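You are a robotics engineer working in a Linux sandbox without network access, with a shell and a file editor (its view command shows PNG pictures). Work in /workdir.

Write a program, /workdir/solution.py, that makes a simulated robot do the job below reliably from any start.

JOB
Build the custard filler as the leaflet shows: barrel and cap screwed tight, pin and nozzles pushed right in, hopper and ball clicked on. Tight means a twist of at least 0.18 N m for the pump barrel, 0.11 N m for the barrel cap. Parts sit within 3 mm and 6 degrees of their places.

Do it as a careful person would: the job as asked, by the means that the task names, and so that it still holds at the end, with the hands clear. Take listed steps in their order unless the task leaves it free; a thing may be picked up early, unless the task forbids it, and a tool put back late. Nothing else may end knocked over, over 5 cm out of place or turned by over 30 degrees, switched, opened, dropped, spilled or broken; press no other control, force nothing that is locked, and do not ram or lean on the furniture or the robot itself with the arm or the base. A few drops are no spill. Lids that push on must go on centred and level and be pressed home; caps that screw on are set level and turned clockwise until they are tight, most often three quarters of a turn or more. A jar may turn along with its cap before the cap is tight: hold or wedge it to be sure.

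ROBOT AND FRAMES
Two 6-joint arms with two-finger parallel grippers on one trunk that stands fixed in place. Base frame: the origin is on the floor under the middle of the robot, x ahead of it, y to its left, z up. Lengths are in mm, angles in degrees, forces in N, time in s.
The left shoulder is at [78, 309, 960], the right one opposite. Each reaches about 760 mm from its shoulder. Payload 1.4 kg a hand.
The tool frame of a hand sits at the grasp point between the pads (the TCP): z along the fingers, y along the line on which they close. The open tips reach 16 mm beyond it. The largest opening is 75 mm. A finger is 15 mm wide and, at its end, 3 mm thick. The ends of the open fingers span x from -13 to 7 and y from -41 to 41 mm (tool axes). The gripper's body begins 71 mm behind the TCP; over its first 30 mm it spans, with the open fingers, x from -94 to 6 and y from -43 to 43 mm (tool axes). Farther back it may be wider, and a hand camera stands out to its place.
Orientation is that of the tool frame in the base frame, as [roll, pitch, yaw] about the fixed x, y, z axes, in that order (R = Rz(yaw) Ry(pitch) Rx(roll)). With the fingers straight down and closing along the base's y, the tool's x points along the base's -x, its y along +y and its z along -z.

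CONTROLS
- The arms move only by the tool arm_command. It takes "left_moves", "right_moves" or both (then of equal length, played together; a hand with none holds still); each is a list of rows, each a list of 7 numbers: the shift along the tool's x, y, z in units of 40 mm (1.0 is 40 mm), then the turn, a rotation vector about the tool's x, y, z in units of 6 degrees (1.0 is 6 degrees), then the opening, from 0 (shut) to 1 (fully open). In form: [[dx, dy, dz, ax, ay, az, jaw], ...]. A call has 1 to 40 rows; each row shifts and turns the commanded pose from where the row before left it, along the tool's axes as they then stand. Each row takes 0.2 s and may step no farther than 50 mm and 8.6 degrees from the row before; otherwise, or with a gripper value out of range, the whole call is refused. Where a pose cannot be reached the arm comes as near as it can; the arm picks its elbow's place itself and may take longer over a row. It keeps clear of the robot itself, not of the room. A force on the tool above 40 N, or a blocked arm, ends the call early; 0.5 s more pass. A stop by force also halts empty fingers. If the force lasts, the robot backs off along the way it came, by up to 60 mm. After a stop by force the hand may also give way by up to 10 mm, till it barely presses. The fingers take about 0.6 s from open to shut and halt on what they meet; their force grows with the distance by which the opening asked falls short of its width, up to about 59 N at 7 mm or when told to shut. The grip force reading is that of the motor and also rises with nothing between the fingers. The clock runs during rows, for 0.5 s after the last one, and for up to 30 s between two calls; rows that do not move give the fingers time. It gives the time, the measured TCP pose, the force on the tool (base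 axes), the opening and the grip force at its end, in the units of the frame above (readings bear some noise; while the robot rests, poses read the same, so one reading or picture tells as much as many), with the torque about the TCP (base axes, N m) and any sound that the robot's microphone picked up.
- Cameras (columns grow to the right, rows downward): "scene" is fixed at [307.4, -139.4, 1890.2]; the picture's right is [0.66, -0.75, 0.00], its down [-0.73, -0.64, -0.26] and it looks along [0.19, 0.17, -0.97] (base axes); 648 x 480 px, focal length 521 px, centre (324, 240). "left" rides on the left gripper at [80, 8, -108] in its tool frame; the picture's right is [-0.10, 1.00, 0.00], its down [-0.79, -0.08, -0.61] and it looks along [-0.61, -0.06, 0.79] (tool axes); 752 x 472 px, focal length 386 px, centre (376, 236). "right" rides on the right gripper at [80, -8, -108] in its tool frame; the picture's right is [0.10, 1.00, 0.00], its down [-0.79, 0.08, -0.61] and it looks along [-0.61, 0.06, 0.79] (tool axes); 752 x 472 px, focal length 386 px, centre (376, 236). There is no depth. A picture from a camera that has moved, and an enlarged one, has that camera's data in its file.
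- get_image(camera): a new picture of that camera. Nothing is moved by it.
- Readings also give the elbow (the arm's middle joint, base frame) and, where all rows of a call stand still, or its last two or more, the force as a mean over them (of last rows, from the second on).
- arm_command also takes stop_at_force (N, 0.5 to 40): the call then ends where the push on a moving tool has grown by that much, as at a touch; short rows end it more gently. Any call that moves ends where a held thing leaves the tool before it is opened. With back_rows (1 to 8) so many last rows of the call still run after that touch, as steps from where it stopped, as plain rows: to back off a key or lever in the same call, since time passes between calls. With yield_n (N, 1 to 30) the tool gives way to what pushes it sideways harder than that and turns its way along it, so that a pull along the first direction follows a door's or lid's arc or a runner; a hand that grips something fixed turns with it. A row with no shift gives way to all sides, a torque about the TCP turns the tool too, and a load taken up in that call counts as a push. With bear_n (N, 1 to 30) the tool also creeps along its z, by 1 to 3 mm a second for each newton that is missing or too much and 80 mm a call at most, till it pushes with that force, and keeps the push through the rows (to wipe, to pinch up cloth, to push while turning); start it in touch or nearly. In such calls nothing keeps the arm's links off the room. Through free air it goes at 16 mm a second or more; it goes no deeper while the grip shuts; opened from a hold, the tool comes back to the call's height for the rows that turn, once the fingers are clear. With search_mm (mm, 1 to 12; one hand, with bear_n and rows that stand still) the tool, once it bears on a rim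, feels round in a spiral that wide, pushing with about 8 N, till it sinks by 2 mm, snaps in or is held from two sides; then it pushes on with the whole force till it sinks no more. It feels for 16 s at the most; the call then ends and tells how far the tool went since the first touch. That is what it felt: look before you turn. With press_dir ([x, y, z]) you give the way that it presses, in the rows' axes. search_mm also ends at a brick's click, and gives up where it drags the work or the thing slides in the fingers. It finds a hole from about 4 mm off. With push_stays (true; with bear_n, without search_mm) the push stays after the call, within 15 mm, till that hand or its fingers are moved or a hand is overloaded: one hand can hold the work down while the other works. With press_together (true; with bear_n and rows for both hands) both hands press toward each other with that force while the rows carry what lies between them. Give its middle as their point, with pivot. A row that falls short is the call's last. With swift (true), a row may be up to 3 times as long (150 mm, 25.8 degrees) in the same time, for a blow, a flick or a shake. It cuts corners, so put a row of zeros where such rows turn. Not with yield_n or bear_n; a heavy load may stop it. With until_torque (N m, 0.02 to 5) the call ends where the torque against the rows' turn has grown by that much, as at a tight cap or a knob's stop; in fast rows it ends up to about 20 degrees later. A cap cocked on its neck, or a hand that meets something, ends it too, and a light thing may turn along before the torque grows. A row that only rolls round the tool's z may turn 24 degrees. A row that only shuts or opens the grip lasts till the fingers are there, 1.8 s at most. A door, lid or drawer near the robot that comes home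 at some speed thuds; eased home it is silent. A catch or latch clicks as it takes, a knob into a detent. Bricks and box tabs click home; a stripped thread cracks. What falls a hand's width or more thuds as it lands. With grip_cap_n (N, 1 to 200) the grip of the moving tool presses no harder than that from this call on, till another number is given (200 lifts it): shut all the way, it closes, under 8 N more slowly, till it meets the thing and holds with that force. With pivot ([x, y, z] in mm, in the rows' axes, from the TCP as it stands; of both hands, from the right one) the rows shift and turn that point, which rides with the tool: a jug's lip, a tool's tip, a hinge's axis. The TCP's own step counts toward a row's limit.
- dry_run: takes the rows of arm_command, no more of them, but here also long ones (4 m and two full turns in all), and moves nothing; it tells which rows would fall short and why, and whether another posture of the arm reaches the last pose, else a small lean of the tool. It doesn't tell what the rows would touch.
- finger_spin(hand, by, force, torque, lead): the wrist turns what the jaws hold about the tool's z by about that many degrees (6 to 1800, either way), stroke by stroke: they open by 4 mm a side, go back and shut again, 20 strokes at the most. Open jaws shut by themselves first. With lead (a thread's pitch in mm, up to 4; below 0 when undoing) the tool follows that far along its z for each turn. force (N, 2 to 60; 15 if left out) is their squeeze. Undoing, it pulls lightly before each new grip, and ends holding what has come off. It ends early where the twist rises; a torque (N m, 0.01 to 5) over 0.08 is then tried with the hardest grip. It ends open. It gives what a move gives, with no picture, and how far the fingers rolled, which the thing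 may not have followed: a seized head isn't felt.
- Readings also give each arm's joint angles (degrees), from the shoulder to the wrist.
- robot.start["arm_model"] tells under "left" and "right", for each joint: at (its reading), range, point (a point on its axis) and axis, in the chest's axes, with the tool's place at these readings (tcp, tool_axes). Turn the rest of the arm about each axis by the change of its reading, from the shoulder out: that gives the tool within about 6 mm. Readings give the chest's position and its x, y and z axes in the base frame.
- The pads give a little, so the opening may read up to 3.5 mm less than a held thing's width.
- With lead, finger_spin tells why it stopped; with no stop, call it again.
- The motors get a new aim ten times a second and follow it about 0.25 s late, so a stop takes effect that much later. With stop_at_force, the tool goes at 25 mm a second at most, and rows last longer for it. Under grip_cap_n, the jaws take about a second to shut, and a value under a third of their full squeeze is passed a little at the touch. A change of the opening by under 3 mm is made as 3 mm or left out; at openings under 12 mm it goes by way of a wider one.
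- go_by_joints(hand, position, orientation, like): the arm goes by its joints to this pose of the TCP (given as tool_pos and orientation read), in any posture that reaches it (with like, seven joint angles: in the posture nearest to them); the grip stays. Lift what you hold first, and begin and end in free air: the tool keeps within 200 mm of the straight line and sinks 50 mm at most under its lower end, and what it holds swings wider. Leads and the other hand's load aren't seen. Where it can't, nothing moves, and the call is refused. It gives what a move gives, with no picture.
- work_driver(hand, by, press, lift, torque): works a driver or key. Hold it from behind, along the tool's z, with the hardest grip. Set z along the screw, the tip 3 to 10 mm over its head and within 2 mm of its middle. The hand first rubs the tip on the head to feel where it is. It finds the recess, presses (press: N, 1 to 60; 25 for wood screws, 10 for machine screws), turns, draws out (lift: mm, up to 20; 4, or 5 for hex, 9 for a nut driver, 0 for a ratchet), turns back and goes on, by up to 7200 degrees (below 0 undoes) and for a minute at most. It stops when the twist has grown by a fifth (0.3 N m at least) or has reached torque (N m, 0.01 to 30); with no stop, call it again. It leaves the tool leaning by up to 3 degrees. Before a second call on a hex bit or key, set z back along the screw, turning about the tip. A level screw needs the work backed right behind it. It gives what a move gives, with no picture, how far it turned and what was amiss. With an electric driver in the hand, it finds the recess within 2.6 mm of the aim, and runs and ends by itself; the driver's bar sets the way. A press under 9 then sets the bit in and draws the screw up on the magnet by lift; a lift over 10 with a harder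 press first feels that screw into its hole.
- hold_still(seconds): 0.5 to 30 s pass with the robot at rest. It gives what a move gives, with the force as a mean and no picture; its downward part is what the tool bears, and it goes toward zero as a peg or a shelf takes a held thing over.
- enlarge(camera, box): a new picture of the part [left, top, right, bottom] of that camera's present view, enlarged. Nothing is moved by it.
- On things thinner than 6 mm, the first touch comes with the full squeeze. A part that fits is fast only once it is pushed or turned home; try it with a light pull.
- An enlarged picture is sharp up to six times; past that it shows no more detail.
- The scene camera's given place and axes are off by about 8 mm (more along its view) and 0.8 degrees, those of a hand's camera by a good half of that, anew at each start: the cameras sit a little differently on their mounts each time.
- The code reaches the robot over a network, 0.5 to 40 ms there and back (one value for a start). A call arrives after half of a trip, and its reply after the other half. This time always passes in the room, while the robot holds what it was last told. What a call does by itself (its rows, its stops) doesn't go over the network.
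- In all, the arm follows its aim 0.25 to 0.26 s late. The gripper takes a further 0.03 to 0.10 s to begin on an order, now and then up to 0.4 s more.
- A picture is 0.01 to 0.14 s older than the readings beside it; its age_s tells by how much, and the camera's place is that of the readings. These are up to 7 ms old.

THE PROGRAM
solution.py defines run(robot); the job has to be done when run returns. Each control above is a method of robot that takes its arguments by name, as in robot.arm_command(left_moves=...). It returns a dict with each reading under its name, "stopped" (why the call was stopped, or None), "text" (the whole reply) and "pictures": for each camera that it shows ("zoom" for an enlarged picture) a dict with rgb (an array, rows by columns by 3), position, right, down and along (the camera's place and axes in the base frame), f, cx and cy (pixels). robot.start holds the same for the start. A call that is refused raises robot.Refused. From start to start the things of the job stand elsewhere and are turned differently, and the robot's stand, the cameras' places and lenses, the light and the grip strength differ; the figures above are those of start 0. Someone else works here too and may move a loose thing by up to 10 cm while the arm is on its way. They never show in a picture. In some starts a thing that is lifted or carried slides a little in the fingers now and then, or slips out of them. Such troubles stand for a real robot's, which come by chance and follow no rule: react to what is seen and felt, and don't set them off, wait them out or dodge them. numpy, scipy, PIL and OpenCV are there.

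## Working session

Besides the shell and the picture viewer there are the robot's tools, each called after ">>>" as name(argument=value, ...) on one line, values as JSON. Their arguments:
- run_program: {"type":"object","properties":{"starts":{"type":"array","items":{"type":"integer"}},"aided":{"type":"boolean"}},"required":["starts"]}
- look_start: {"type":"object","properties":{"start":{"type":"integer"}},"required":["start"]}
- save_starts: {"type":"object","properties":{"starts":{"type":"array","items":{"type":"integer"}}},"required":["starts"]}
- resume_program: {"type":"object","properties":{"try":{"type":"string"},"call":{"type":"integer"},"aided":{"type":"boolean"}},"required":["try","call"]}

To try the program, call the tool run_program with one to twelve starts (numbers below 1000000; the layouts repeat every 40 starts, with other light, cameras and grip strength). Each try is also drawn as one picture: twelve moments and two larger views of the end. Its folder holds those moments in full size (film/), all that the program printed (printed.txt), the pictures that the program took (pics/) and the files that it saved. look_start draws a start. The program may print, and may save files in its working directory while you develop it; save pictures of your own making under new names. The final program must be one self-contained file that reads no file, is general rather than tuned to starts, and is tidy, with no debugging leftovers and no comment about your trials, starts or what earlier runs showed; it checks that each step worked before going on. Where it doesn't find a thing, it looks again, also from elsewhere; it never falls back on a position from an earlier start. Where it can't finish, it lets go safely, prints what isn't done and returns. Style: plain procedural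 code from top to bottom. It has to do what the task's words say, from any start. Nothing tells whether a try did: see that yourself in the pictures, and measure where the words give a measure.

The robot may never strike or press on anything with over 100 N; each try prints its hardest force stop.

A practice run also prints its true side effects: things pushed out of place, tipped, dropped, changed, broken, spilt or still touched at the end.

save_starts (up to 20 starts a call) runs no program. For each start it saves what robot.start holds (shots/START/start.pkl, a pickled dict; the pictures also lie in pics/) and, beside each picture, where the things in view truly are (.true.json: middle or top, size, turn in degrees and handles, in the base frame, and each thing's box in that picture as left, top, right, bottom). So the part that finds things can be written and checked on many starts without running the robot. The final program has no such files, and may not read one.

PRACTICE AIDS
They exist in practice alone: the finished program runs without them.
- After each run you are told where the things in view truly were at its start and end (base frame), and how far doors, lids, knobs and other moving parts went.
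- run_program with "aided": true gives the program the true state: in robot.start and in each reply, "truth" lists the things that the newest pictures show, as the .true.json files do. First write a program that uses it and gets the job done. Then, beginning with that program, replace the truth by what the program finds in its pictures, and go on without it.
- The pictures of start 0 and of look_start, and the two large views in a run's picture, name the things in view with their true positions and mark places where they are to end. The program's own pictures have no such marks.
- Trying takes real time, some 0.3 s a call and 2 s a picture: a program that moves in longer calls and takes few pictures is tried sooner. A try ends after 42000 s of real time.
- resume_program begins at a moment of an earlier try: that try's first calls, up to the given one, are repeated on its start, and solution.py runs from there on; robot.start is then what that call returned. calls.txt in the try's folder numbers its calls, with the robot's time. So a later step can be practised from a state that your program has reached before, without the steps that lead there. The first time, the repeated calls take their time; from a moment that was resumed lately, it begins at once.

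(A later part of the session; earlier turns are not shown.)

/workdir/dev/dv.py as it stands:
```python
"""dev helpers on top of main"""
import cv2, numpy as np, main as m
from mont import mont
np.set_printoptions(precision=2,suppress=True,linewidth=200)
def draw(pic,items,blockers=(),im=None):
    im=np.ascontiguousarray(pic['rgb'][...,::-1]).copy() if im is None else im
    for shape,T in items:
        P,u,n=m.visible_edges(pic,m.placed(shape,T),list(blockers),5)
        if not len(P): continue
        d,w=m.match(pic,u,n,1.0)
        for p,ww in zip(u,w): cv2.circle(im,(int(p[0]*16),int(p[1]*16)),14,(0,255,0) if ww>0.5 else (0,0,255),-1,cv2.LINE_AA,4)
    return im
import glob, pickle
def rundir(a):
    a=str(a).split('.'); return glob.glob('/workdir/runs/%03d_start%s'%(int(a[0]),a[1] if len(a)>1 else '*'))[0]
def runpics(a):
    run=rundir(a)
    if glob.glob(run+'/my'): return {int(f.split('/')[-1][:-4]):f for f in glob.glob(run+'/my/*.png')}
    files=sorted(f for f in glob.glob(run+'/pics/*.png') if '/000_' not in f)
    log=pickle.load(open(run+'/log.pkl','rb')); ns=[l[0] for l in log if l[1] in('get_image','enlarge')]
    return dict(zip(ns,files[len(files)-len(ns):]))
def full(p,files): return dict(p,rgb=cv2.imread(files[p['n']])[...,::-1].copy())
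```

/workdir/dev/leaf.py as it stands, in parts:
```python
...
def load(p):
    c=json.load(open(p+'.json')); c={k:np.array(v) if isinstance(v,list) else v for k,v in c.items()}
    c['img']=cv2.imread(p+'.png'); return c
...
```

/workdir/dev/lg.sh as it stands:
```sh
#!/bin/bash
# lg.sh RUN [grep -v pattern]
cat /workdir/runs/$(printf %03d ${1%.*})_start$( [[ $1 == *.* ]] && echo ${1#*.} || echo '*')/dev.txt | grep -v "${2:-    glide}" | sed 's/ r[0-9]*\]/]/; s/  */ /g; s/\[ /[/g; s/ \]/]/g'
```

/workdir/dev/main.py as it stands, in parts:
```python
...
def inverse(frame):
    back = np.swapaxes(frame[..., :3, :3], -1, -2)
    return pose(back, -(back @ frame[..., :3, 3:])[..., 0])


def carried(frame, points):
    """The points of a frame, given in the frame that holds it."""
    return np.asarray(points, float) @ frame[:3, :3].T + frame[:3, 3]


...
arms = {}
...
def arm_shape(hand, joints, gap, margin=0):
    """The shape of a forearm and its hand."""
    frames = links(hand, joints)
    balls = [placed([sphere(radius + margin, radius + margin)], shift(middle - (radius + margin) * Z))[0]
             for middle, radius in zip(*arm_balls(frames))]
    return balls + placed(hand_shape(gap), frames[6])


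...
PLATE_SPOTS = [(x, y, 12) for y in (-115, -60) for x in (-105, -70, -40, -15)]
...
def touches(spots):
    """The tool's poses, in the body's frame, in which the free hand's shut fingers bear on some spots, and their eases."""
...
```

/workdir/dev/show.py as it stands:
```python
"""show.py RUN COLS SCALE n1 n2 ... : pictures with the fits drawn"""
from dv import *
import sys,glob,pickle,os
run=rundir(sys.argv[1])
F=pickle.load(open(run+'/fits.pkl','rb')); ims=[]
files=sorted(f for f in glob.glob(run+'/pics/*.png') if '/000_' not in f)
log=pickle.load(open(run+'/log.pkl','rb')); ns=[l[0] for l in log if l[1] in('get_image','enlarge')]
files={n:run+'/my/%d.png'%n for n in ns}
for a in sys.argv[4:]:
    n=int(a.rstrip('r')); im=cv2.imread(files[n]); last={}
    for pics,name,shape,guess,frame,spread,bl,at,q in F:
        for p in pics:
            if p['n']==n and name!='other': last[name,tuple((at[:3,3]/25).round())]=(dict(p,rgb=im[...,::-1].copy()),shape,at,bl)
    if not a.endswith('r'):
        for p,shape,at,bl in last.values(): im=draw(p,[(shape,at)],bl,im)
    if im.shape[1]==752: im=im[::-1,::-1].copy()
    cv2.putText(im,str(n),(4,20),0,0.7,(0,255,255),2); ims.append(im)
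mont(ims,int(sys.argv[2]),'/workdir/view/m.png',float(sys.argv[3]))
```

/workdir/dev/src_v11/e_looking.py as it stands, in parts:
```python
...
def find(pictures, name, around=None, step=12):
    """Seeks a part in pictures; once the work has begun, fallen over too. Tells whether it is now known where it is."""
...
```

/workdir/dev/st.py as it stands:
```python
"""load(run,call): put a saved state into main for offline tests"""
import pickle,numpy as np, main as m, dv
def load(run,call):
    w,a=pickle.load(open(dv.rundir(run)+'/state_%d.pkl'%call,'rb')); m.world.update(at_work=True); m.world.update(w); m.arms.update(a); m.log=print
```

View /workdir/runs/082_start27/film.png

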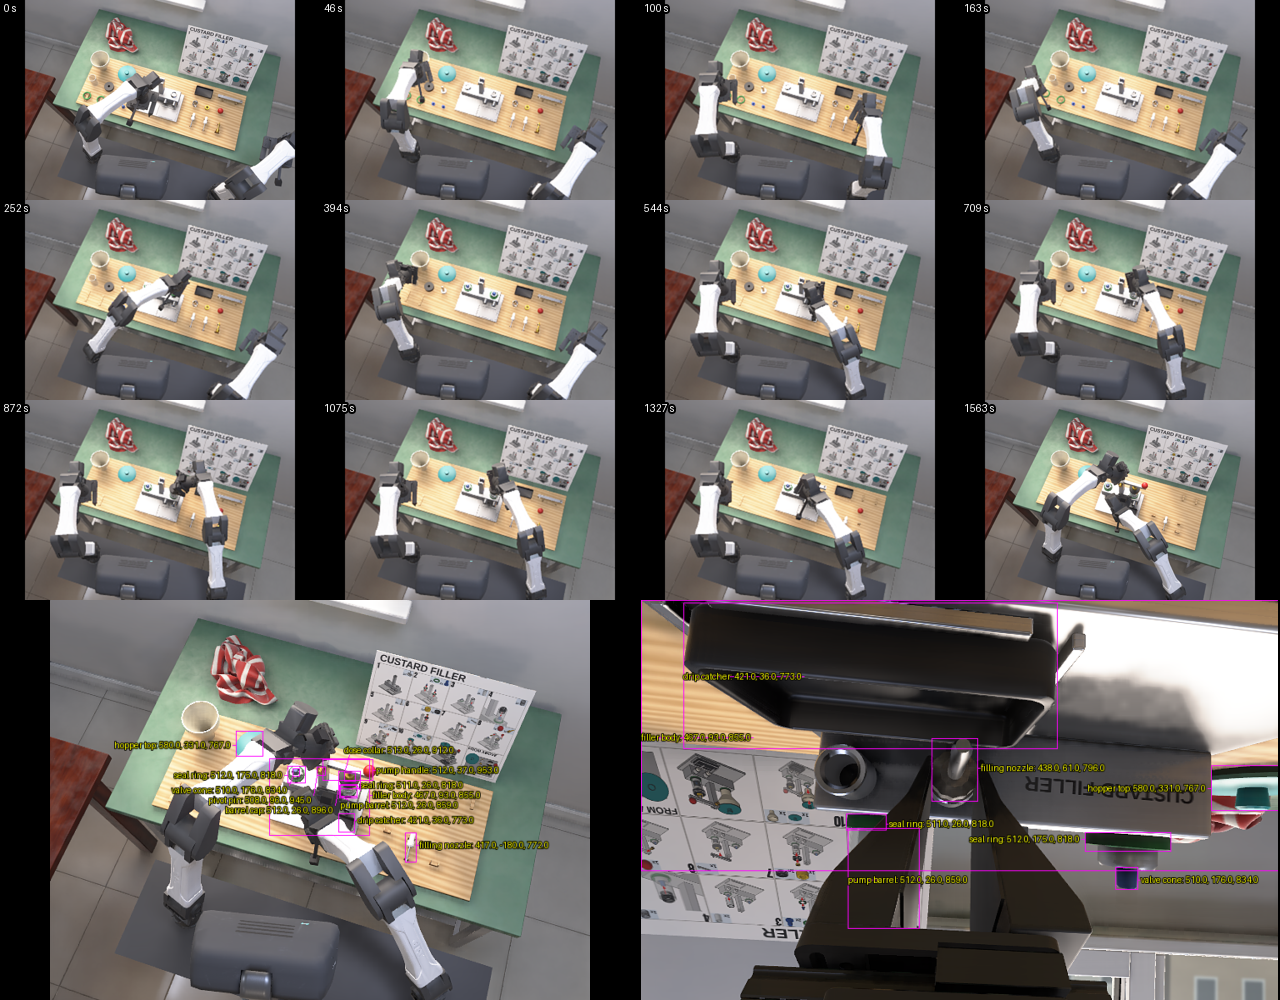

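```bash
cd /workdir/dev; python3 - <<'E'
import pickle,numpy as np,glob
for d in sorted(glob.glob('/workdir/runs/0[5-8]*/log.pkl')):
    L=pickle.load(open(d,'rb'))
    for n,name,k,r in L:
        for l in r.get('text','').split('\n'):
            if 'out of reach' in l and ('meet' in l or '082' in d): print(d[14:25],n,l[:5],l[l.find('can:')+4:][:150])
E
```

```text
059_start17 757 right  row 2 (row 2: the arm would meet the robot's body; short by 5.0 mm and 0.0 degrees)
059_start17 762 right  row 1 (row 1: the arm would meet the robot's body; short by 6.0 mm and 1.0 degrees)
059_start17 765 right  row 3 (row 3: the arm would meet the robot's body; short by 7.0 mm and 0.0 degrees)
059_start17 777 right  row 2 (row 2: the arm would meet the robot's body; short by 5.0 mm and 0.0 degrees)
059_start17 780 right  row 2 (row 2: the arm would meet the robot's body; short by 4.0 mm and 0.0 degrees)
059_start17 792 right  row 2 (row 2: the arm would meet the robot's body; short by 5.0 mm and 0.0 degrees)
059_start17 795 right  row 2 (row 2: the arm would meet the robot's body; short by 4.0 mm and 0.0 degrees)
059_start17 803 right  row 3 (row 3: the arm would meet the robot's body; short by 3.0 mm and 0.0 degrees)
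059_start17 808 right  row 2 (row 2: the arm would meet the robot's body; short by 5.0 mm and 0.0 degrees)
059_start17 811 right  row 2 (row 2: the arm would meet the robot's body; short by 4.0 mm and 0.0 degrees)
059_start17 819 right  row 2 (row 2: the arm would meet the robot's body; short by 3.0 mm and 0.0 degrees)
059_start17 824 right  row 2 (row 2: the arm would meet the robot's body; short by 5.0 mm and 0.0 degrees)
059_start17 827 right  row 2 (row 2: the arm would meet the robot's body; short by 4.0 mm and 0.0 degrees)
059_start17 839 right  row 1 (row 1: the arm would meet the robot's body; short by 4.0 mm and 0.0 degrees)
059_start17 842 right  row 2 (row 2: the arm would meet the robot's body; short by 4.0 mm and 0.0 degrees)
059_start17 854 right  row 2 (row 2: the arm would meet the robot's body; short by 4.0 mm and 0.0 degrees)
059_start17 857 right  row 2 (row 2: the arm would meet the robot's body; short by 5.0 mm and 0.0 degrees)
059_start17 867 right  row 2 (row 2: the arm would meet the robot's body; short by 4.0 mm and 0.0 degrees)
059_start17 872 right  row 1 (row 1: the arm would meet the robot's body; short by 9.0 mm and 1.0 degrees)
059_start17 875 right  row 3 (row 3: the arm would meet the robot's body; short by 6.0 mm and 0.0 degrees)
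059_start17 883 right  row 3 (row 3: the arm would meet the robot's body; short by 4.0 mm and 0.0 degrees)
059_start17 888 right  row 1 (row 1: the arm would meet the robot's body; short by 3.0 mm and 0.0 degrees)
059_start17 891 right  row 2 (row 2: the arm would meet the robot's body; short by 4.0 mm and 0.0 degrees)
059_start17 899 right  row 3 (row 3: the arm would meet the robot's body; short by 4.0 mm and 0.0 degrees)
059_start17 904 right  row 1 (row 1: the arm would meet the robot's body; short by 8.0 mm and 1.0 degrees)
059_start17 907 right  row 2 (row 2: the arm would meet the robot's body; short by 5.0 mm and 0.0 degrees)
059_start17 919 right  row 2 (row 2: the arm would meet the robot's body; short by 6.0 mm and 0.0 degrees)
059_start17 922 right  row 3 (row 3: the arm would meet the robot's body; short by 7.0 mm and 0.0 degrees)
059_start17 930 right  row 2 (row 2: the arm would meet the robot's body; short by 5.0 mm and 0.0 degrees)
059_start17 935 right  row 1 (row 1: the arm would meet the robot's body; short by 7.0 mm and 1.0 degrees)
059_start17 938 right  row 3 (row 3: the arm would meet the robot's body; short by 7.0 mm and 0.0 degrees)
059_start17 946 right  row 3 (row 3: the arm would meet the robot's body; short by 3.0 mm and 0.0 degrees)
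059_start17 951 right  row 1 (row 1: the arm would meet the robot's body; short by 9.0 mm and 1.0 degrees)
059_start17 954 right  row 3 (row 3: the arm would meet the robot's body; short by 8.0 mm and 0.0 degrees)
059_start17 962 right  row 3 (row 3: the arm would meet the robot's body; short by 5.0 mm and 0.0 degrees)
059_start17 967 right  row 1 (row 1: the arm would meet the robot's body; short by 8.0 mm and 1.0 degrees)
059_start17 970 right  row 2 (row 2: the arm would meet the robot's body; short by 4.0 mm and 0.0 degrees)
059_start17 980 right  row 3 (row 3: the arm would meet the robot's body; short by 3.0 mm and 0.0 degrees)
059_start17 985 right  row 1 (row 1: the arm would meet the robot's body; short by 4.0 mm and 1.0 degrees)
059_start17 988 right  row 2 (row 2: the arm would meet the robot's body; short by 4.0 mm and 0.0 degrees)
059_start17 996 right  row 3 (row 3: the arm would meet the robot's body; short by 4.0 mm and 0.0 degrees)
059_start17 1001 right  row 1 (row 1: the arm would meet the robot's body; short by 9.0 mm and 1.0 degrees)
059_start17 1004 right  row 2 (row 2: the arm would meet the robot's body; short by 3.0 mm and 0.0 degrees)
059_start17 1012 right  row 3 (row 3: the arm would meet the robot's body; short by 5.0 mm and 0.0 degrees)
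059_start17 1017 right  row 1 (row 1: the arm would meet the robot's body; short by 8.0 mm and 1.0 degrees)
059_start17 1020 right  row 2 (row 2: the arm would meet the robot's body; short by 3.0 mm and 0.0 degrees)
059_start17 1028 right  row 2 (row 2: the arm would meet the robot's body; short by 6.0 mm and 0.0 degrees)
059_start17 1033 right  row 1 (row 1: the arm would meet the robot's body; short by 4.0 mm and 1.0 degrees)
059_start17 1036 right  row 3 (row 3: the arm would meet the robot's body; short by 7.0 mm and 0.0 degrees)
059_start17 1044 right  row 3 (row 3: the arm would meet the robot's body; short by 5.0 mm and 0.0 degrees)
059_start17 1049 right  row 1 (row 1: the arm would meet the robot's body; short by 7.0 mm and 1.0 degrees)
059_start17 1052 right  row 2 (row 2: the arm would meet the robot's body; short by 3.0 mm and 0.0 degrees)
059_start17 1060 right  row 3 (row 3: the arm would meet the robot's body; short by 5.0 mm and 0.0 degrees)
059_start17 1065 right  row 1 (row 1: the arm would meet the robot's body; short by 8.0 mm and 1.0 degrees)
059_start17 1068 right  row 3 (row 3: the arm would meet the robot's body; short by 7.0 mm and 0.0 degrees)
059_start17 1076 right  row 3 (row 3: the arm would meet the robot's body; short by 5.0 mm and 0.0 degrees)
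059_start17 1081 right  row 1 (row 1: the arm would meet the robot's body; short by 8.0 mm and 1.0 degrees)
059_start17 1084 right  row 3 (row 3: the arm would meet the robot's body; short by 7.0 mm and 0.0 degrees)
059_start17 1094 right  row 3 (row 3: the arm would meet the robot's body; short by 4.0 mm and 0.0 degrees)
059_start17 1099 right  row 1 (row 1: the arm would meet the robot's body; short by 4.0 mm and 1.0 degrees)
059_start17 1102 right  row 2 (row 2: the arm would meet the robot's body; short by 4.0 mm and 0.0 degrees)
059_start17 1110 right  row 3 (row 3: the arm would meet the robot's body; short by 4.0 mm and 0.0 degrees)
059_start17 1115 right  row 1 (row 1: the arm would meet the robot's body; short by 7.0 mm and 1.0 degrees)
059_start17 1118 right  row 2 (row 2: the arm would meet the robot's body; short by 3.0 mm and 0.0 degrees)
059_start17 1126 right  row 3 (row 3: the arm would meet the robot's body; short by 4.0 mm and 0.0 degrees)
059_start17 1131 right  row 1 (row 1: the arm would meet the robot's body; short by 3.0 mm and 0.0 degrees)
059_start17 1134 right  row 2 (row 2: the arm would meet the robot's body; short by 4.0 mm and 0.0 degrees)
059_start17 1142 right  row 2 (row 2: the arm would meet the robot's body; short by 6.0 mm and 0.0 degrees)
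059_start17 1147 right  row 2 (row 2: the arm would meet the robot's body; short by 5.0 mm and 0.0 degrees)
059_start17 1150 right  row 2 (row 2: the arm would meet the robot's body; short by 4.0 mm and 0.0 degrees)
059_start17 1158 right  row 3 (row 3: the arm would meet the robot's body; short by 4.0 mm and 0.0 degrees)
059_start17 1163 right  row 1 (row 1: the arm would meet the robot's body; short by 3.0 mm and 0.0 degrees)
059_start17 1166 right  row 2 (row 2: the arm would meet the robot's body; short by 4.0 mm and 0.0 degrees)
059_start17 1174 right  row 3 (row 3: the arm would meet the robot's body; short by 5.0 mm and 0.0 degrees)
059_start17 1179 right  row 1 (row 1: the arm would meet the robot's body; short by 6.0 mm and 1.0 degrees)
059_start17 1182 right  row 2 (row 2: the arm would meet the robot's body; short by 3.0 mm and 0.0 degrees)
059_start17 1190 right  row 3 (row 3: the arm would meet the robot's body; short by 5.0 mm and 0.0 degrees)
059_start17 1195 right  row 1 (row 1: the arm would meet the robot's body; short by 7.0 mm and 1.0 degrees)
059_start17 1198 right  row 2 (row 2: the arm would meet the robot's body; short by 4.0 mm and 0.0 degrees)
059_start17 1208 right  row 3 (row 3: the arm would meet the robot's body; short by 4.0 mm and 0.0 degrees)
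059_start17 1213 right  row 1 (row 1: the arm would meet the robot's body; short by 4.0 mm and 1.0 degrees)
059_start17 1216 right  row 2 (row 2: the arm would meet the robot's body; short by 4.0 mm and 0.0 degrees)
059_start17 1224 right  row 3 (row 3: the arm would meet the robot's body; short by 4.0 mm and 0.0 degrees)
059_start17 1229 right  row 1 (row 1: the arm would meet the robot's body; short by 9.0 mm and 1.0 degrees)
059_start17 1232 right  row 3 (row 3: the arm would meet the robot's body; short by 7.0 mm and 0.0 degrees)
059_start17 1240 right  row 3 (row 3: the arm would meet the robot's body; short by 4.0 mm and 0.0 degrees)
059_start17 1245 right  row 1 (row 1: the arm would meet the robot's body; short by 8.0 mm and 1.0 degrees)
059_start17 1248 right  row 2 (row 2: the arm would meet the robot's body; short by 5.0 mm and 0.0 degrees)
059_start17 1256 right  row 3 (row 3: the arm would meet the robot's body; short by 4.0 mm and 0.0 degrees)
059_start17 1261 right  row 1 (row 1: the arm would meet the robot's body; short by 9.0 mm and 1.0 degrees)
059_start17 1264 right  row 2 (row 2: the arm would meet the robot's body; short by 3.0 mm and 0.0 degrees)
059_start17 1272 right  row 3 (row 3: the arm would meet the robot's body; short by 5.0 mm and 0.0 degrees)
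059_start17 1277 right  row 1 (row 1: the arm would meet the robot's body; short by 10.0 mm and 1.0 degrees)
059_start17 1280 right  row 2 (row 2: the arm would meet the robot's body; short by 3.0 mm and 0.0 degrees)
059_start17 1288 right  row 3 (row 3: the arm would meet the robot's body; short by 4.0 mm and 0.0 degrees)
059_start17 1293 right  row 1 (row 1: the arm would meet the robot's body; short by 3.0 mm and 0.0 degrees)
059_start17 1296 right  row 2 (row 2: the arm would meet the robot's body; short by 4.0 mm and 0.0 degrees)
059_start17 1304 right  row 3 (row 3: the arm would meet the robot's body; short by 4.0 mm and 0.0 degrees)
059_start17 1309 right  row 2 (row 2: the arm would meet the robot's body; short by 5.0 mm and 0.0 degrees)
059_start17 1312 right  row 2 (row 2: the arm would meet the robot's body; short by 6.0 mm and 0.0 degrees)
059_start17 1322 right  row 3 (row 3: the arm would meet the robot's body; short by 5.0 mm and 0.0 degrees)
059_start17 1327 right  row 1 (row 1: the arm would meet the robot's body; short by 7.0 mm and 1.0 degrees)
059_start17 1330 right  row 2 (row 2: the arm would meet the robot's body; short by 4.0 mm and 0.0 degrees)
059_start17 1338 right  row 3 (row 3: the arm would meet the robot's body; short by 4.0 mm and 0.0 degrees)
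059_start17 1343 right  row 1 (row 1: the arm would meet the robot's body; short by 3.0 mm and 0.0 degrees)
059_start17 1346 right  row 2 (row 2: the arm would meet the robot's body; short by 5.0 mm and 0.0 degrees)
059_start17 1354 right  row 3 (row 3: the arm would meet the robot's body; short by 3.0 mm and 0.0 degrees)
059_start17 1359 right  row 1 (row 1: the arm would meet the robot's body; short by 4.0 mm and 1.0 degrees)
059_start17 1362 right  row 3 (row 3: the arm would meet the robot's body; short by 7.0 mm and 0.0 degrees)
059_start17 1370 right  row 3 (row 3: the arm would meet the robot's body; short by 4.0 mm and 0.0 degrees)
059_start17 1375 right  row 1 (row 1: the arm would meet the robot's body; short by 10.0 mm and 1.0 degrees)
059_start17 1378 right  row 2 (row 2: the arm would meet the robot's body; short by 3.0 mm and 0.0 degrees)
059_start17 1386 right  row 3 (row 3: the arm would meet the robot's body; short by 5.0 mm and 0.0 degrees)
059_start17 1391 right  row 1 (row 1: the arm would meet the robot's body; short by 8.0 mm and 1.0 degrees)
059_start17 1394 right  row 2 (row 2: the arm would meet the robot's body; short by 5.0 mm and 0.0 degrees)
059_start17 1402 right  row 3 (row 3: the arm would meet the robot's body; short by 6.0 mm and 0.0 degrees)
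059_start17 1407 right  row 1 (row 1: the arm would meet the robot's body; short by 4.0 mm and 0.0 degrees)
059_start17 1410 right  row 2 (row 2: the arm would meet the robot's body; short by 4.0 mm and 0.0 degrees)
059_start17 1418 right  row 3 (row 3: the arm would meet the robot's body; short by 5.0 mm and 0.0 degrees)
059_start17 1423 right  row 1 (row 1: the arm would meet the robot's body; short by 9.0 mm and 1.0 degrees)
059_start17 1426 right  row 3 (row 3: the arm would meet the robot's body; short by 6.0 mm and 0.0 degrees)
061_start12 56 right  row 10 (row 10: the arm would meet the robot's body; short by 4.0 mm and 1.0 degrees)
061_start12 58 right  row 1 (row 1: the arm would meet the robot's body; short by 25.0 mm and 5.0 degrees)
061_start12 59 right  row 8 (row 8: the arm would meet the robot's body; short by 3.0 mm and 1.0 degrees)
064_start11 20 left   row 10 (row 10: the arm would meet the robot's body; short by 17.0 mm and 4.0 degrees)
064_start11 22 left   row 1 (row 1: the arm would meet the robot's body; short by 22.0 mm and 5.0 degrees)
064_start11 23 left   row 8 (row 8: the arm would meet the robot's body; short by 6.0 mm and 2.0 degrees)
064_start8/ 20 left   row 10 (row 10: the arm would meet the robot's body; short by 5.0 mm and 1.0 degrees)
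064_start8/ 22 left   row 1 (row 1: the arm would meet the robot's body; short by 23.0 mm and 4.0 degrees)
064_start8/ 23 left   row 9 (row 9: the arm would meet the robot's body; short by 6.0 mm and 1.0 degrees)
064_start9/ 742 left   row 9 (row 9: the arm would meet the robot's body; short by 6.0 mm and 1.0 degrees)
066_start44 259 right  row 7 (row 7: the arm would meet the robot's body; short by 9.0 mm and 1.0 degrees)
066_start57 71 right  row 9 (row 9: the arm would meet the robot's body; short by 16.0 mm and 0.0 degrees)
066_start57 76 right  row 1 (row 1: the arm would meet the robot's body; short by 7.0 mm and 2.0 degrees)
066_start57 81 right  row 2 (row 2: the arm would meet the robot's body; short by 16.0 mm and 5.0 degrees)
066_start57 94 right  row 12 (row 12: the arm would meet the robot's body; short by 3.0 mm and 0.0 degrees)
066_start57 107 right  row 4 (row 4: the arm would meet the robot's body; short by 8.0 mm and 1.0 degrees)
066_start57 128 right  row 11 (row 11: the arm would meet the robot's body; short by 18.0 mm and 3.0 degrees)
066_start57 157 right  row 27 (row 27: the arm would meet the robot's body; short by 11.0 mm and 0.0 degrees)
082_start27 1071 right  row 5 (row 5: the arm would meet the other arm; short by 5.0 mm and 1.0 degrees)
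082_start27 1072 left   row 1 (row 1: the arm would meet the other arm; short by 20.0 mm and 5.0 degrees)
082_start27 1073 left   row 1 (row 1: the arm would meet the other arm; short by 21.0 mm and 1.0 degrees)
```

```bash
cd /workdir/dev; cat src/e_looking.py
```

```text
# ---------------------------------------------------------------- looking

BODY_MIDDLE = np.array([0, -20, 60.0])
BODY_INSIDE = filling(BODY, -99, 0, 100)
BOARD = box(-455, 475, -185, 140, -100, 0)


def camera_pose(picture):
    return pose(np.array([picture['right'], picture['down'], picture['along']]).T, picture['position'])


def snap(camera, points=None):
    """A picture from a camera, or an enlarged one that takes in the given points."""
    if camera in arms and not arms[camera].get('rested'):
        note(controls.hold_still(seconds=0.5))
        arms[camera]['rested'] = True
    if points is None:
        picture = controls.get_image(camera=camera)['pictures'][camera]
    else:
        whole = {**world['cameras'][camera], 'pose': eye_of(camera)}
        size = np.array([whole['cx'], whole['cy']])
        pixels = project(whole, points)
        half = size * np.clip((np.ptp(pixels, axis=0) / 2 / size).max(), 0.3, 0.95)
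        middle = np.clip((pixels.min(0) + pixels.max(0)) / 2, half, 2 * size - half)
        window = [int(round(edge)) for edge in (*(middle - half), *(middle + half))]
        picture = controls.enlarge(camera=camera, box=window)['pictures']['zoom']
    picture = dict(picture, pose=eye_of(camera), hand=[])
    if camera in arms:
        picture['hand'] = placed(hand_shape(arms[camera]['gap']), tool_of(camera))
    return picture


def eye_of(camera):
    return tool_of(camera) @ arms[camera]['mount'] if camera in arms else camera_pose(world['cameras'][camera])


def corners(middle, radius):
    return middle + radius * np.vstack([np.eye(3), -np.eye(3)])


def viewpoint(hand, target, away, tilt, swing=0, roll=0):
    """A free pose from which the hand's camera sees a point past the fingers, from about that far and at about that tilt."""
    heading = heading_of(target[:2] - [60, 300 * SIDE[hand]]) + swing
    for more, less in sorted(itertools.product((0, 40, 80, -40, 130, -80, 190, 260, -120), (0, 15, 30, 45)),
                             key=lambda change: max(change[0], -2 * change[0]) + 7 * change[1]):
        eye = shift(target) @ pointing(heading, tilt - less) @ turn(Z, roll) @ shift((away + more) * np.array([0.45, 0, -0.89]))
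        tool = eye @ shift(-arms[hand]['mount'][:3, 3])
        joints = joints_for(hand, tool)
        if (room_in_joints(joints) > 8 and clearance(hand, [joints], 75, things())[0] > 35
                and not hidden(STAND, target[None], eye[:3, 3], -20)[0]):
            return tool
    return None


def find_body():
    """Seeks the body all over the scene camera's picture, by its edges."""
    picture = snap('scene')
    places = np.array([[x, y, 750.0] for x in range(150, 800, 9) for y in range(-650, 650, 9)])
    places = places[in_view(picture, places, [])]
    tiles, candidates = np.unique(places[:, :2] // 330, axis=0, return_inverse=True)[1], []
    for tile in (places[tiles == k] for k in range(tiles.max() + 1)):
        for yaw in range(0, 360, 8):
            at = shift(tile.mean(0)) @ turn(Z, yaw)
            points, _, normals = visible_edges(picture, placed(BODY[:6], at), [], 9)
            if len(points) > 40:
                pixels = project(picture, tile[:, None] + (points - at[:3, 3]))
                scores = edge_score(picture, pixels, normals, 2) / len(points)
                candidates.append((scores.max(), shift(tile[scores.argmax()]) @ turn(Z, yaw)))
    fits = [fit([picture], BODY, at, at, [6, 6, 12, 0.5, 0.5, 3])
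            for _, at in sorted(candidates, key=lambda candidate: -candidate[0])[:10]]
    at = max(fits, key=lambda result: result[1])[0]
    close = snap('scene', corners(carried(at, BODY_MIDDLE), 170))
    at, quality = fit([close], BODY, at, at, [4, 4, 12, 0.6, 0.6, 1.5])
    return shift(at[:3, 3]) @ turn(Z, heading_of(at[:, 0])), quality


def calibrate_camera(hand, pictures):
    """Finds where the camera sits on the hand, from the open fingers in its pictures."""
    arm = arms[hand]
    lines = [(np.array(edge[k:k + 2]) + [0, arm['gap'] / 2, 0]) * [1, side, 1]
             for side in (1, -1) for edge in FINGER_EDGES for k in range(len(edge) - 1)]
    shape = [dict(frame=np.eye(4), lines=lines, middle=np.zeros(3), radius=0, opaque=False)]
    pictures = [dict(picture, pose=arm['mount'], hand=[]) for picture in pictures]
    error, quality = fit(pictures, shape, np.eye(4), arm['mount'], [4, 4, 4, 0.4, 0.4, 0.4])
    if quality > 0.35:
        arm['mount'] = inverse(error) @ arm['mount']


def calibrate_joints(views, first_guess):
    """Finds the offsets of the joint readings and the body's pose that explain the hand cameras' views of it."""
    def misfit(numbers):
        body, errors = first_guess @ shift(numbers[12:15]) @ turn(Z, numbers[15]), []
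        for hand, joints, seen in views:
            eye = links(hand, joints + numbers[:12].reshape(2, 6)[list(SIDE).index(hand)])[-1] @ arms[hand]['mount']
            errors.extend(untwist(inverse(body @ shift(BODY_MIDDLE)) @ eye @ seen @ shift(BODY_MIDDLE)) * [1, 1, 1, 5, 5, 5])
        return np.r_[errors, numbers / ([1.5] * 12 + [15, 15, 15, 1.5])]

    numbers = least_squares(misfit, np.zeros(16), loss='soft_l1', f_scale=2).x
    arms['left']['offsets'], arms['right']['offsets'] = numbers[:6], numbers[6:12]
    world['body'] = world['board'] = first_guess @ shift(numbers[12:15]) @ turn(Z, numbers[15])


def nearer_hand(point):
    return min(SIDE, key=lambda hand: length(point[:2] - [60, 300 * SIDE[hand]]))


def mind_unseen():
    """Keeps the arms as high over the board as the tallest part whose place is not known."""
    height = max(np.ptp(kind(name)['edges'][:, 2]) for name in SEATS if name not in {**world['loose'], **world['fitted']})
    world['unseen'] = placed([box(-500, 520, -200, 150, 0, height + 5)], world['board'])


def look_at(target, *view):
    """A list with an enlarged picture of a point from the nearer hand, or an empty one if that has no such view."""
    hand = nearer_hand(target)
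    tool = viewpoint(hand, target, *view)
    if tool is None or arms[hand]['held']:
        return []
    if arms[hand]['jaw'] < 75:
        open_jaw(hand, 75)
    travel(hand, tool)
    return [dict(snap(hand, corners(target, 75)), wood=wood_colour(snap(hand)))]


def calibrate(hand, views, first_guess):
    """Looks at the body and the board from several sides, to correct the hand's camera and joint readings."""
    pictures, known = [], 0
    for x, *view in ((0, 400, 15), (0, 270, 45, 0, -20), (0, 290, 35, 30), (0, 290, 35, -30, 15), (0, 380, 45),
                     (0, 450, 55, 0, 20), (0, 450, 40, -20), (-220, 380, 10), (-370, 340, 20, 15), (-340, 340, 20, -20),
                     (220, 380, 10), (370, 340, 20, -15), (340, 340, 20, 20)):
        target = carried(world['body'], BODY_MIDDLE if x == 0 else [x, 10, 20])
        tool = viewpoint(hand, target, *view) if (known < 4 if x == 0 else nearer_hand(target) == hand) else None
        if tool is None:
            continue
        travel(hand, tool)
        settle(hand, tool)
        pictures.append(dict(snap(hand), joints=arms[hand]['joints']))
        if in_view(pictures[-1], carried(world['body'], BODY_INSIDE), []).mean() < 0.4:
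            continue
        seen, middle = world['body'], world['body'] @ shift(BODY_MIDDLE)
        for spread in ([6, 6, 6, 1, 1, 1] if known else [16, 16, 16, 2.5, 2.5, 2.5], [3, 3, 3, 0.7, 0.7, 0.7]):
            seen, quality = fit(pictures[-1:], BODY, seen, middle, spread)
        if quality > 0.45:
            known += 1
            views.append((hand, arms[hand]['joints'], inverse(pictures[-1]['pose']) @ seen))
            calibrate_joints(views, first_guess)
    if not views:
        raise Trouble('the %s camera does not find the body' % hand)
    calibrate_camera(hand, pictures)
    calibrate_joints(views, first_guess)
    return pictures


def wood_colour(picture):
    wood = carried(world['board'], np.mgrid[-440:450:12, -170:120:12, 0:1].reshape(3, -1).T)
    wood = wood[in_view(picture, wood, things() + STAND)]
    return np.median(colours(picture, wood), 0) if len(wood) >= 10 else None


def likeness(picture, part):
    """A copy of the picture whose colours tell how much each pixel has the colour of a part."""
    colours(picture, Z)
    off = (picture['colours'] - picture['wood'] - part['colour']) / (0.3 * np.abs(part['colour']) + [0.07, 0.05, 0.45])
    return dict(picture, colours=np.exp(-0.5 * (off ** 2).sum(2)))


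def contrast(like, part, at, places=np.zeros(3)):
    """How much more a part's colour shows inside its outline than around it, with its pose shifted to each place."""
    return sum(sign * colours(like, places[..., None, :] + carried(at, part[key])).mean(-1)
               for sign, key in ((1, 'inside'), (-1, 'around')))


def peg_shows(pictures, at):
    """How well the handle's peg and hole are found. Only they tell which way round it lies."""
    bar, *rest = kind('handle')['shape']
    return fit(pictures, rest, at, at, [0.7] * 3 + [0] * 3, placed([bar], at))[1]


def confirm(views, name, at, slope):
    """Fits a loose part in the views that show it best. Gives its pose, and how well its edges and colour agree."""
    part, others, worths = kind(name), things([name]) + STAND, []
    shares = [in_view(picture, carried(at, part['skin']), others).mean() for picture, _ in views]
    order = np.argsort([length(picture['pose'][:3, 3] - at[:3, 3]) for picture, _ in views])
    for picture, like in [views[k] for k in order if shares[k] > max(0.4, max(shares) - 0.15 - slope)][:3]:
        wide = 4 + 0.15 * length(part['skin'] - part['middle']).max() * (not worths)
        spread = [wide, wide, 1.5 + slope / 4, slope, slope, 0 if part['axis'] is Z and at[2, 2] > 0.9 else wide / 2 + slope]
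        frame, sides, results = shift(carried(at, part['middle'])) @ turn(Z, heading_of(at[:, 0])), [0], []
        if name == 'handle':  # its long edges are all alike, so it is tried from side to side
            sides, spread = (0, -7, 7, -14, 14)[:3 if worths else 5], [wide, 2, 1.5 + slope / 4, slope, slope / 3, 1 + slope / 2]
        for side in sides:
            found, worth = fit([picture], part['shape'], shift(side * frame[:3, 1]) @ at, frame, spread, others)
            worth += 0.4 * (peg_shows([picture], found) - 0.3) if name == 'handle' else 0
            results.append((worth + 0.5 * contrast(like, part, found), found))
        worth, found = max(results, key=lambda result: result[0])
        at, worths = found if worth > max(worths, default=0) else at, sorted(worths + [worth])[-2:]
    apart = distance(others, carried(at, part['skin'])).min() > -1 - slope / 2
    return at, apart * (sum(worths) + 0.1) / (len(worths) + 0.25)


def views_of(pictures, name):
    return [(picture, likeness(picture, kind(name))) for picture in pictures if picture['wood'] is not None]


def search(pictures, name, fallen):
    """Seeks a part in pictures. Gives a pose, and how well it fits.

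    A part that stands on the board as it was laid out is sought by its colour. One that may have fallen is sought in
    every lie, on the table and on the body too, and by its edges as well.
    """
    part, others, views = kind(name), things([name]) + STAND, views_of(pictures, name)
    step = 90 if not fallen else 6 if name == 'handle' else 15
    facings = np.array([world['board'] @ turn(Z, yaw) @ lie for lie in part['lies'][:None if fallen else 1]
                        for yaw in range(0, 360, 360 if part['axis'] is Z and lie[2, 2] > 0.9 else step)])
    middles = facings[:, :3] @ [*part['middle'], 1]
    facings = shift(-middles * [1, 1, 0] - world['board'][2, 3] * Z) @ facings
    places = np.mgrid[-560:580:4, -290:200:4, 0:1].reshape(3, -1).T
    inland = -distance([BOARD], places - 50 * Z)
    places = carried(world['board'], places - np.outer(12 * (inland < 0), Z))[(inland > 15) | fallen]
    for level, rise in ((6, 11.6), (30, 50)):  # on the body's plate and block
        places[distance(placed(BODY[:2], world['body']), places + level * Z) < 0, 2] += rise * fallen
    up = (middles[:, 2].min() - world['board'][2, 3]) * Z
    places = places[distance(others, places + up) > (2 if fallen else 8)]
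    scores, counts = np.zeros((len(facings), len(places))), np.full(len(places), 0.3)
    for picture, like in views:
        seen = in_view(picture, places + up, others)
        counts += seen
        if not fallen:
            seen &= colours(dict(like, colours=cv2.dilate(like['colours'], np.ones((25, 25)))), places + up) > 0.4
        for facing, row in zip(facings, scores if seen.any() else ()):
            row[seen] += contrast(like, part, facing, places[seen])
            if fallen:
                centre = np.median(places[seen], 0)
                points, _, normals = visible_edges(dict(picture, hand=[]), placed(part['shape'], shift(centre) @ facing), [], 12)
                pixels = project(picture, places[seen, None] + (points - centre))
                row[seen] += 1.5 * edge_score(picture, pixels, normals, 6) / (len(points) + 5)
    results = []
    for k in peaks(places, scores.max(0) / counts, 20, 3 if fallen else 6):
        near = np.flatnonzero(length(places - places[k]) < 13)
        for way in peaks(facings[:, :3, :3].reshape(-1, 9), scores[:, near].max(1), 0.6, 4 if fallen else 2):
            at = shift(places[near[(scores[way] / counts)[near].argmax()]]) @ facings[way]
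            results.append(confirm(views, name, at, 8 * fallen))
    return max(results, key=lambda result: max(result[1], 0.5), default=(None, 0))  # of poor fits, the likeliest place


def find_again(name, near):
    """Seeks a part in close pictures of spot after spot, the nearest first. Two views have to agree on it."""
    world['loose'].pop(name, None)
    mind_unseen()
    spots = carried(world['board'], np.mgrid[-495:530:113, -230:131:90, 10:11].reshape(3, -1).T)
    spots = np.vstack([[*near[:2], spots[0, 2]], spots])
    ways, best = ((250, 15, 0), (250, 35, 25), (250, 35, -25)), (None, 0.5)
    for count, (spot, k) in enumerate(sorted(itertools.product(spots, range(3)),
                                             key=lambda look: length(look[0] - spots[0]) + 140 * look[1])[:70]):
        pictures = look_at(spot, *ways[k])
        at, worth = search(pictures, name, True)
        if worth > best[1]:
            middle = carried(at, kind(name)['middle'])
            more = next(filter(None, (look_at(middle, *way) for way in (ways[k - 1], ways[k - 2], (300, 22, 12), (300, 22, -12)))), [])
            results = [confirm(views_of(pictures + more, name), name, guess, 8) for guess in (at, search(more, name, True)[0])
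                       if guess is not None and length(carried(guess, kind(name)['middle']) - middle) < 25]
            best = max([best] + [(at, worth * (1 if more else 0.85)) for at, worth in results], key=lambda result: result[1])
            log('  candidate', name, count, round(worth, 2), [round(result[1], 2) for result in results])  #dev
        if best[1] > max(0.59 if kind(name)['opaque'] else 0.51, 0.66 - 0.015 * count):
            break
    world['unseen'] = []
    if best[0] is None:
        raise Trouble('the %s is not to be found' % name)
    world['loose'][name] = best[0]


def get_ready():
    """Finds the body, calibrates both arms on it, and finds the parts."""
    world.update(cameras=controls.start['pictures'], loose={}, fitted={}, unseen=[], cradles=[], snaps=0, clicked=set())
    for hand in SIDE:
        arms[hand] = dict(offsets=np.zeros(6), lag=np.array([FRICTION_LAG] * 2), jaw=75, held=None, home=True, stays=[])
    note(controls.start)
    for hand, arm in arms.items():
        arm['mount'] = inverse(tool_of(hand)) @ camera_pose(world['cameras'][hand])
    for swing in (0, -50, 45):
        for hand in SIDE:
            set_aim(hand, HOME + [swing, 0, 0, 0, 0, 0])
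        at, quality = find_body()
        if quality > 0.42:
            break
    else:
        raise Trouble('the filler body is not to be seen')
    for hand in SIDE if swing else ():
        set_aim(hand, HOME)
    world.update(body=at, board=at, body_in_scene=at, body_lost=False)
    mind_unseen()
    views = []
    pictures = {hand: calibrate(hand, views, at) for hand in SIDE}
    for hand, arm in arms.items():
        for picture in pictures[hand]:
            tool = links(hand, picture['joints'] + arm['offsets'])[-1]
            picture.update(pose=tool @ arm['mount'], hand=placed(hand_shape(75), tool))
            picture['wood'] = wood_colour(picture)
    doubtful = {}
    for name in sorted(SEATS, key=lambda name: list(KIT).index(name.split()[0])):  # the plainest first
        found, worth = search(pictures['left'] + pictures['right'], name, False)
        (world['loose'] if worth > 0.63 else doubtful)[name] = world['board'] if found is None else found
    for name, guess in doubtful.items():
        find_again(name, carried(guess, kind(name)['middle']))
    world['cradles'] = things(['body'] + [name for name in SEATS if not kind(name)['rest']])
    world['unseen'] = []
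```

```bash
cd /workdir/dev; cat > t48.py <<'E'
import pickle,numpy as np,glob,re,sys,main as m
for d in sorted(glob.glob('/workdir/runs/06[4-9]*/log.pkl')+glob.glob('/workdir/runs/08[2-9]*/log.pkl')):
    L={n:(name,k,r) for n,name,k,r in pickle.load(open(d,'rb'))}
    t=open(d.replace('log.pkl','dev.txt')).read().split('\n'); out=[]
    for i,l in enumerate(t):
        if '] holding' in l:
            n=int(l[1:].split()[0]); r=L[n][2]; nxt=[x for x in t[i:i+400] if '] look' in x][0].split('look ')[1].split('[')[0].strip()
            st=sorted(int(re.findall(r'state_(\d+)',s)[0]) for s in glob.glob(d.replace('log.pkl','state_*')))
            w,a=pickle.load(open(d.replace('log.pkl','state_%d.pkl'%max(s for s in st if s<=n)),'rb'))
            F=[float(x.split('PUSH ')[1].split()[0]) for x in t[i:next((j for j in range(i+1,len(t)) if '] holding' in t[j] or 'STATE' in t[j]),len(t))] if 'PUSH' in x]
            h='left' if 'left_moves' in L[n][1] else 'right'
            if nxt!='pin': out.append('%s%s F%d'%(nxt[-1],(m.carried(m.inverse(w['body']),r[h+'_tool_pos'])/5).round().astype(int)*5,max(F or [0])))
    if out: print(d[14:25],re.sub(' +',' ',' '.join(out)))
E
python3 t48.py
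```

```text
065_start16 1[-110 -75 15] F27 2[ -85 -130 10] F24
066_start55 1[-105 -65 15] F24 2[ -70 -120 20] F27
066_start58 1[-115 -70 15] F20 2[ -55 -120 20] F24
068_start41 1[-100 -65 25] F20 2[ -35 -125 25] F24
068_start46 1[-120 -85 10] F20 1[-120 -135 15] F16 2[-55 -70 15] F12 2[-125 -135 30] F16
069_start44 1[-115 -125 25] F20
069_start53 1[-120 -65 15] F12 2[-120 -120 25] F16
069_start55 1[-110 -65 20] F20 1[-110 -65 20] F20 2[-110 -105 25] F20
069_start57 1[-110 -125 25] F28
082_start21 1[-105 -55 25] F12 2[ 5 -5 220] F16
082_start22 1[ -85 -110 40] F16 2[ -45 -110 45] F12 2[ -80 -115 45] F12
082_start26 1[-105 -85 20] F12 2[ -70 -135 20] F16
082_start27 1[ 0 -20 205] F16
```

```bash
cd /workdir/dev; cat > t49.py <<'E'
import st, sys, numpy as np, main as m
from main import *
import wrap
st.load('82.27',1034); m.log=lambda *a:None
hand='left'; other=arms['right']; other['stays']=arm_shape('right', other['joints'] + other['offsets'], other['gap'])
sp=PLATE_SPOTS+[(0,0,206)]
tools,eases=touches(sp)
print([(s,round(e,2)) for s,e in zip(sp,eases.reshape(len(sp),-1).max(1).tolist())])
E
python3 t49.py; ./lg.sh 82.22 "runup\|trim\|glide" | awk -F'[][ ]' '$2>=1336 && $2<1480' | cut -c1-130 | grep -v "fit hopper\|search\|pick miss" | head -60
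```

```text
[((-105, -115, 12), 1.11), ((-70, -115, 12), -9.0), ((-40, -115, 12), -9.0), ((-15, -115, 12), -9.0), ((-105, -60, 12), 1.11), ((-70, -60, 12), -9.0), ((-40, -60, 12), -9.0), ((-15, -60, 12), -9.0), ((0, 0, 206), 1.03)]
[1336 2051s] fit body [1335] q 0.59 d [1.8 -1.4 -0.9 -0.2 -0.3 0.4]
[1336 2051s] fit body [1335, 1336] q 0.57 d [0.3 0.7 -0.4 0.1 0.1 0.1]
[1336 2051s] look nozzle 2 
[1336 2051s] fit nozzle [1336] q 0.62 d [-0.6 -2.7 0.8 -0.3 -0. -0.4]
[1336 2051s] SEATED nozzle 2 0.62 [-0.5 -2.7 0.8 -0.3 -0. -0.4] verr 
[1336 2051s] STATE nozzle 2
[1336 2051s] grasp hopper right tilt 66 0.69 False
[1349 2079s] gap 7.0 for 3.4 [4.5 0.8 0.3 -0.4 0.7 0.1]
[1352 2083s] grasp hopper right tilt 66 0.76 False
[1364 2104s] gap 4.4 for 3.4 [-1.9 -0.9 -0.2 0.1 -0.4 -0.]
[1367 2107s] pinch hopper [0.9 -2.2 2.]
[1372 2117s] grasp hopper right tilt 34 3.32 True
[1384 2135s] gap 4.1 for 3.4 [1.1 0.5 -0. -0.1 0. 0.3]
[1387 2138s] pinch hopper [0.9 0.6 0.]
[1391 2144s] fit body [1390] q 0.00 d [0. 0. 0. -0. 0. -0.]
[1391 2144s] fit body [1390, 1391] q 0.00 d [0. 0. 0. -0. 0. -0.]
[1391 2144s] fit body [1390] q 0.00 d [0. 0. 0. -0. 0. -0.]
[1391 2144s] fit body [1390, 1391] q 0.00 d [0. 0. 0. -0. 0. -0.]
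[1391 2144s] fit body [1390] q 0.00 d [0. 0. 0. -0. 0. -0.]
[1391 2144s] fit body [1390, 1391] q 0.00 d [0. 0. 0. -0. 0. -0.]
[1391 2144s] TROUBLE the body is not to be seen from the seat of the hopper 
[1391 2144s] STATE trouble
[1399 2156s] find_body () 0.25 [-212.3 -315.6 31.6 0. 0. 178.2]
[1403 2170s] fit body [1402] q 0.00 d [0. 0. 0. -0. 0. -0.]
[1403 2170s] fit body [1402, 1403] q 0.00 d [0. 0. 0. -0. 0. -0.]
[1403 2170s] fit body [1402] q 0.00 d [0. 0. 0. -0. 0. -0.]
[1403 2170s] fit body [1402, 1403] q 0.00 d [0. 0. 0. -0. 0. -0.]
[1403 2170s] fit body [1402] q 0.00 d [0. 0. 0. -0. 0. -0.]
[1403 2170s] fit body [1402, 1403] q 0.00 d [0. 0. 0. -0. 0. -0.]
[1403 2170s] TROUBLE the body is not to be seen from the seat of the hopper 
[1403 2170s] STATE trouble
[1416 2192s] find_body () 0.17 [-457.5 -311.7 37.4 0. 0. 179.3]
[1416 2192s] grasp hopper right tilt 22 3.33 True
[1429 2218s] gap 2.6 for 3.4 [0.5 0.7 -0.3 -0.2 0.2 0.2]
[1432 2221s] pinch hopper [0.9 -0.6 0.4]
[1436 2227s] fit body [1435] q 0.60 d [-4.3 -1.8 1.4 -0.4 1.2 0.]
[1436 2227s] fit body [1435, 1436] q 0.67 d [-0.1 -0.2 -0.1 -0.1 0. 0.]
[1436 2227s] look hopper [4.4 -2.6 28. 0. -1.8 -0.] verr 
[1443 2235s] fit body [1442] q 0.55 d [1.8 2.1 -0.4 0.1 -0.1 -0.]
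[1443 2235s] fit body [1442, 1443] q 0.63 d [0. 0.3 -0.3 0.1 -0. -0.]
[1443 2235s] look hopper [0.2 -5.2 19.4 -0.6 -0.3 -0.2] verr 
[1448 2240s] fit body [1447] q 0.59 d [-0.1 -0.2 -0.1 -0. 0. 0.]
[1448 2240s] fit body [1447, 1448] q 0.62 d [-0. -0.2 -0.2 -0. 0. 0.]
[1448 2240s] look hopper [-0.8 1.2 22.3 0.3 0.1 -0.2] verr 
[1454 2251s] dip 0.0 [0.7 -0.4 6.2 -0.8 -1.3 0.1]
[1457 2252s] fit body [1456] q 0.60 d [0.5 0.6 0.1 -0. -0. 0.]
[1457 2252s] fit body [1456, 1457] q 0.65 d [-0. 0.1 -0. -0.1 -0. 0.1]
[1457 2252s] look hopper [0.1 -0.9 6.1 -0.7 -1.2 -0.] verr 
[1457 2252s] STATE entered hopper
[1458 2254s] feed 0.5 [-1.5 -0.2 3.9 0.1 0.2 0.4] [2.7 0.4 1.]
[1459 2256s] feed 0.5 [-1.6 -0.8 3.2 0. 0.3 0.] [0.3 0.1 3.8]
[1460 2257s] feed 0.5 [-1.5 -0.7 3.2 0. 0.2 0.1] [0.6 0.4 3.6]
[1461 2258s] feed 0.5 [-1.6 -0.6 3.1 0. 0.2 0.1] [-1.5 1.1 2.5]
[1462 2259s] feed 0.5 [-1.6 -0.6 3.1 0. 0.2 0.1] [-0.3 -0.6 3.9]
[1463 2260s] feed 0.5 [-1.6 -0.6 3. 0. 0.2 0.1] [-0.28 0.25 2.31]
[1469 2265s] fit body [1468] q 0.00 d [-0. 0. 0. 0. -0. 0.]
[1469 2265s] fit body [1468, 1469] q 0.59 d [-0.4 -0. -0. 0. -0.1 0.]
[1469 2265s] look hopper 
[1469 2265s] SEATED hopper 0.73 [0.5 -4.5 -1.5 -2.2 -1.1 -0.1] verr 
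[1474 2272s] fit body [1473] q 0.63 d [-1.4 0.7 2.4 0.2 -0.3 -0.1]
```

```bash
cd /workdir/dev; python3 show.py 82.22 2 0.6 1390r 1435r 1442r 1468r; ./lg.sh 82.22 "runup\|trim\|glide" | awk -F'[][ ]' '$2>=1474 && $2<1545' | cut -c1-130 | grep -v " fit \|search\|pick miss" | head -30; ./lg.sh 82.26 "runup\|trim\|glide" | awk -F'[][ ]' '$2>=915 && $2<1030' | cut -c1-130 | grep -v " fit \|search\|pick miss\|look pin\|rock" | head -40
```

```text
[1474 2272s] look hopper 
[1474 2272s] SEATED hopper 0.77 [1.3 -1.5 4.1 0.2 0. -0.1] verr 
[1479 2278s] look hopper 
[1479 2278s] SEATED hopper 0.76 [-3. -0.7 -0.7 -0.2 0.2 -0.1] verr 
[1479 2278s] STATE hopper
[1479 2278s] grasp lid right tilt 42 2.7 True
[1491 2303s] gap 22.6 for 23 [1.2 -0.6 0.1 0.1 0.1 0.]
[1494 2306s] pinch lid [0.5 -0.7 -1.3]
[1498 2313s] look lid [-10.2 -46.4 52.1 0.4 1.8 0.3] [0.4 1.2 -0.3] verr 
[1504 2319s] look lid [3.6 0.3 14.5 -0.9 -0.4 -0.7] [0.6 1.4 0.1] verr 
[1509 2324s] look lid [-0.6 -0.6 16.5 -0.5 0.3 0.1] [0.6 1. 0.6] verr 
[1512 2330s] dip 0.0 [1.2 -0. 2.5 -1.1 -1.8 0.]
[1515 2332s] look lid [0.7 -0.8 2.7 -0.9 -1.4 -0.1] [0.1 1.1 1.] verr 
[1515 2332s] STATE entered lid
[1516 2334s] feed 0 [0.3 -0.4 1.7 0.1 0.1 0.1] [3.5 1.1 0.4]
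[1520 2337s] look lid [0.4 0.7 2. -0. 0.2 -0.2] [0. -0. 0.5] verr 
[1520 2337s] PUSH 4 [0.4 0.7 2. -0. 0.2 -0.2] [-1.19 -0.41 3.6] 35
[1524 2341s] look lid [0.4 0.6 2.4 -0.1 0.2 -0.2] [0.1 0.1 0.] verr 
[1524 2341s] PUSH 8 [0.4 0.6 2.4 -0.1 0.2 -0.2] [0.96 0.7 9.88] 35
[1528 2346s] look lid [0.3 0.5 2.9 -0.1 0.1 -0.3] [0.1 0.1 -0.5] verr 
[1528 2346s] PUSH 12 [0.3 0.5 2.9 -0.1 0.1 -0.3] [-0.59 -0.25 12.28] 36
[1529 2349s] SOUND heard: snap
[1536 2356s] look lid [0.1 0.1 -0.5] 
[1536 2356s] SEATED lid 0.73 [0.9 1.2 1.1 0.1 0.3 -0.] verr 
[1536 2356s] STATE lid
[917 1260s] STATE entered pin
[921 1276s] holding 2.9727205230664397 [1.3 1.8 7.2 0. -0.4 0.1] [0.7 0.4 28.7]
[925 1282s] PUSH 4 [-0. -36.1 -0.3 -0.3 -0.3 0.7] [-7.54 -2.38 -0.56] 24
[929 1289s] PUSH 8 [0.1 -36. -0.3 -0.3 -0.3 0.6] [-8.28 -1.18 0.38] 25
[933 1296s] PUSH 12 [0.3 -34.6 -0.1 0.3 -0.2 0.2] [-11.04 0.2 0.46] 25
[937 1304s] PUSH 16 [0.6 -20.3 -0.9 2.3 0.1 -1.] [-13.63 0.44 -3.37] 27
[941 1311s] PUSH 16 [0.3 -8.9 -0.9 1.9 0. -1.4] [-15.58 0.3 -2.53] 26
[963 1344s] gap 0.0 for 17.5 [-5.3 17.7 -11.1 -2.8 -0.2 -0.6]
[969 1349s] SEATED pin 0.58 [-1.9 -9.2 -1.8 3.9 0.4 -4.] verr 
[974 1356s] SEATED pin 0.6 [-1.6 -10.2 -1.6 3.4 0.3 -3.1] verr 
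[974 1356s] TROUBLE the pin does not sit right 
[974 1356s] STATE trouble
[992 1380s] gap 16.4 for 17.5 [0.2 0.8 -0.3 0.1 0.4 0.1]
[992 1380s] STATE entered pin
[996 1391s] holding 3.050574640062146 [1. 2.6 7.5 0. -0.4 -0.1] [0.8 -0.5 30.3]
[1000 1397s] PUSH 4 [-0.8 -10.2 -1.4 3.7 -0.3 -3.] [-4.66 -0.48 -0.22] 29
[1004 1404s] PUSH 8 [0.4 -9.2 -0.2 0.3 -0.5 -0.2] [-8.64 -0.25 -0.16] 27
[1008 1411s] PUSH 12 [0.4 -6.9 -0.5 0.4 -0.5 0.] [-11.48 0.88 -0.03] 26
[1012 1418s] PUSH 16 [0.4 0.5 -0.4 1.4 -0.2 -0.5] [-17.35 -0.25 -1.62] 27
[1016 1425s] PUSH 16 [0.4 0.7 -0.6 0.6 -0.6 -0.4] [-16.99 0.06 0.13] 25
[1026 1441s] SEATED pin 0.58 [0. 2.3 -2.3 -1.3 -0. -0.9] verr 
[1026 1441s] STATE pin
[1026 1441s] grasp ball right tilt 42 2.32 True
```

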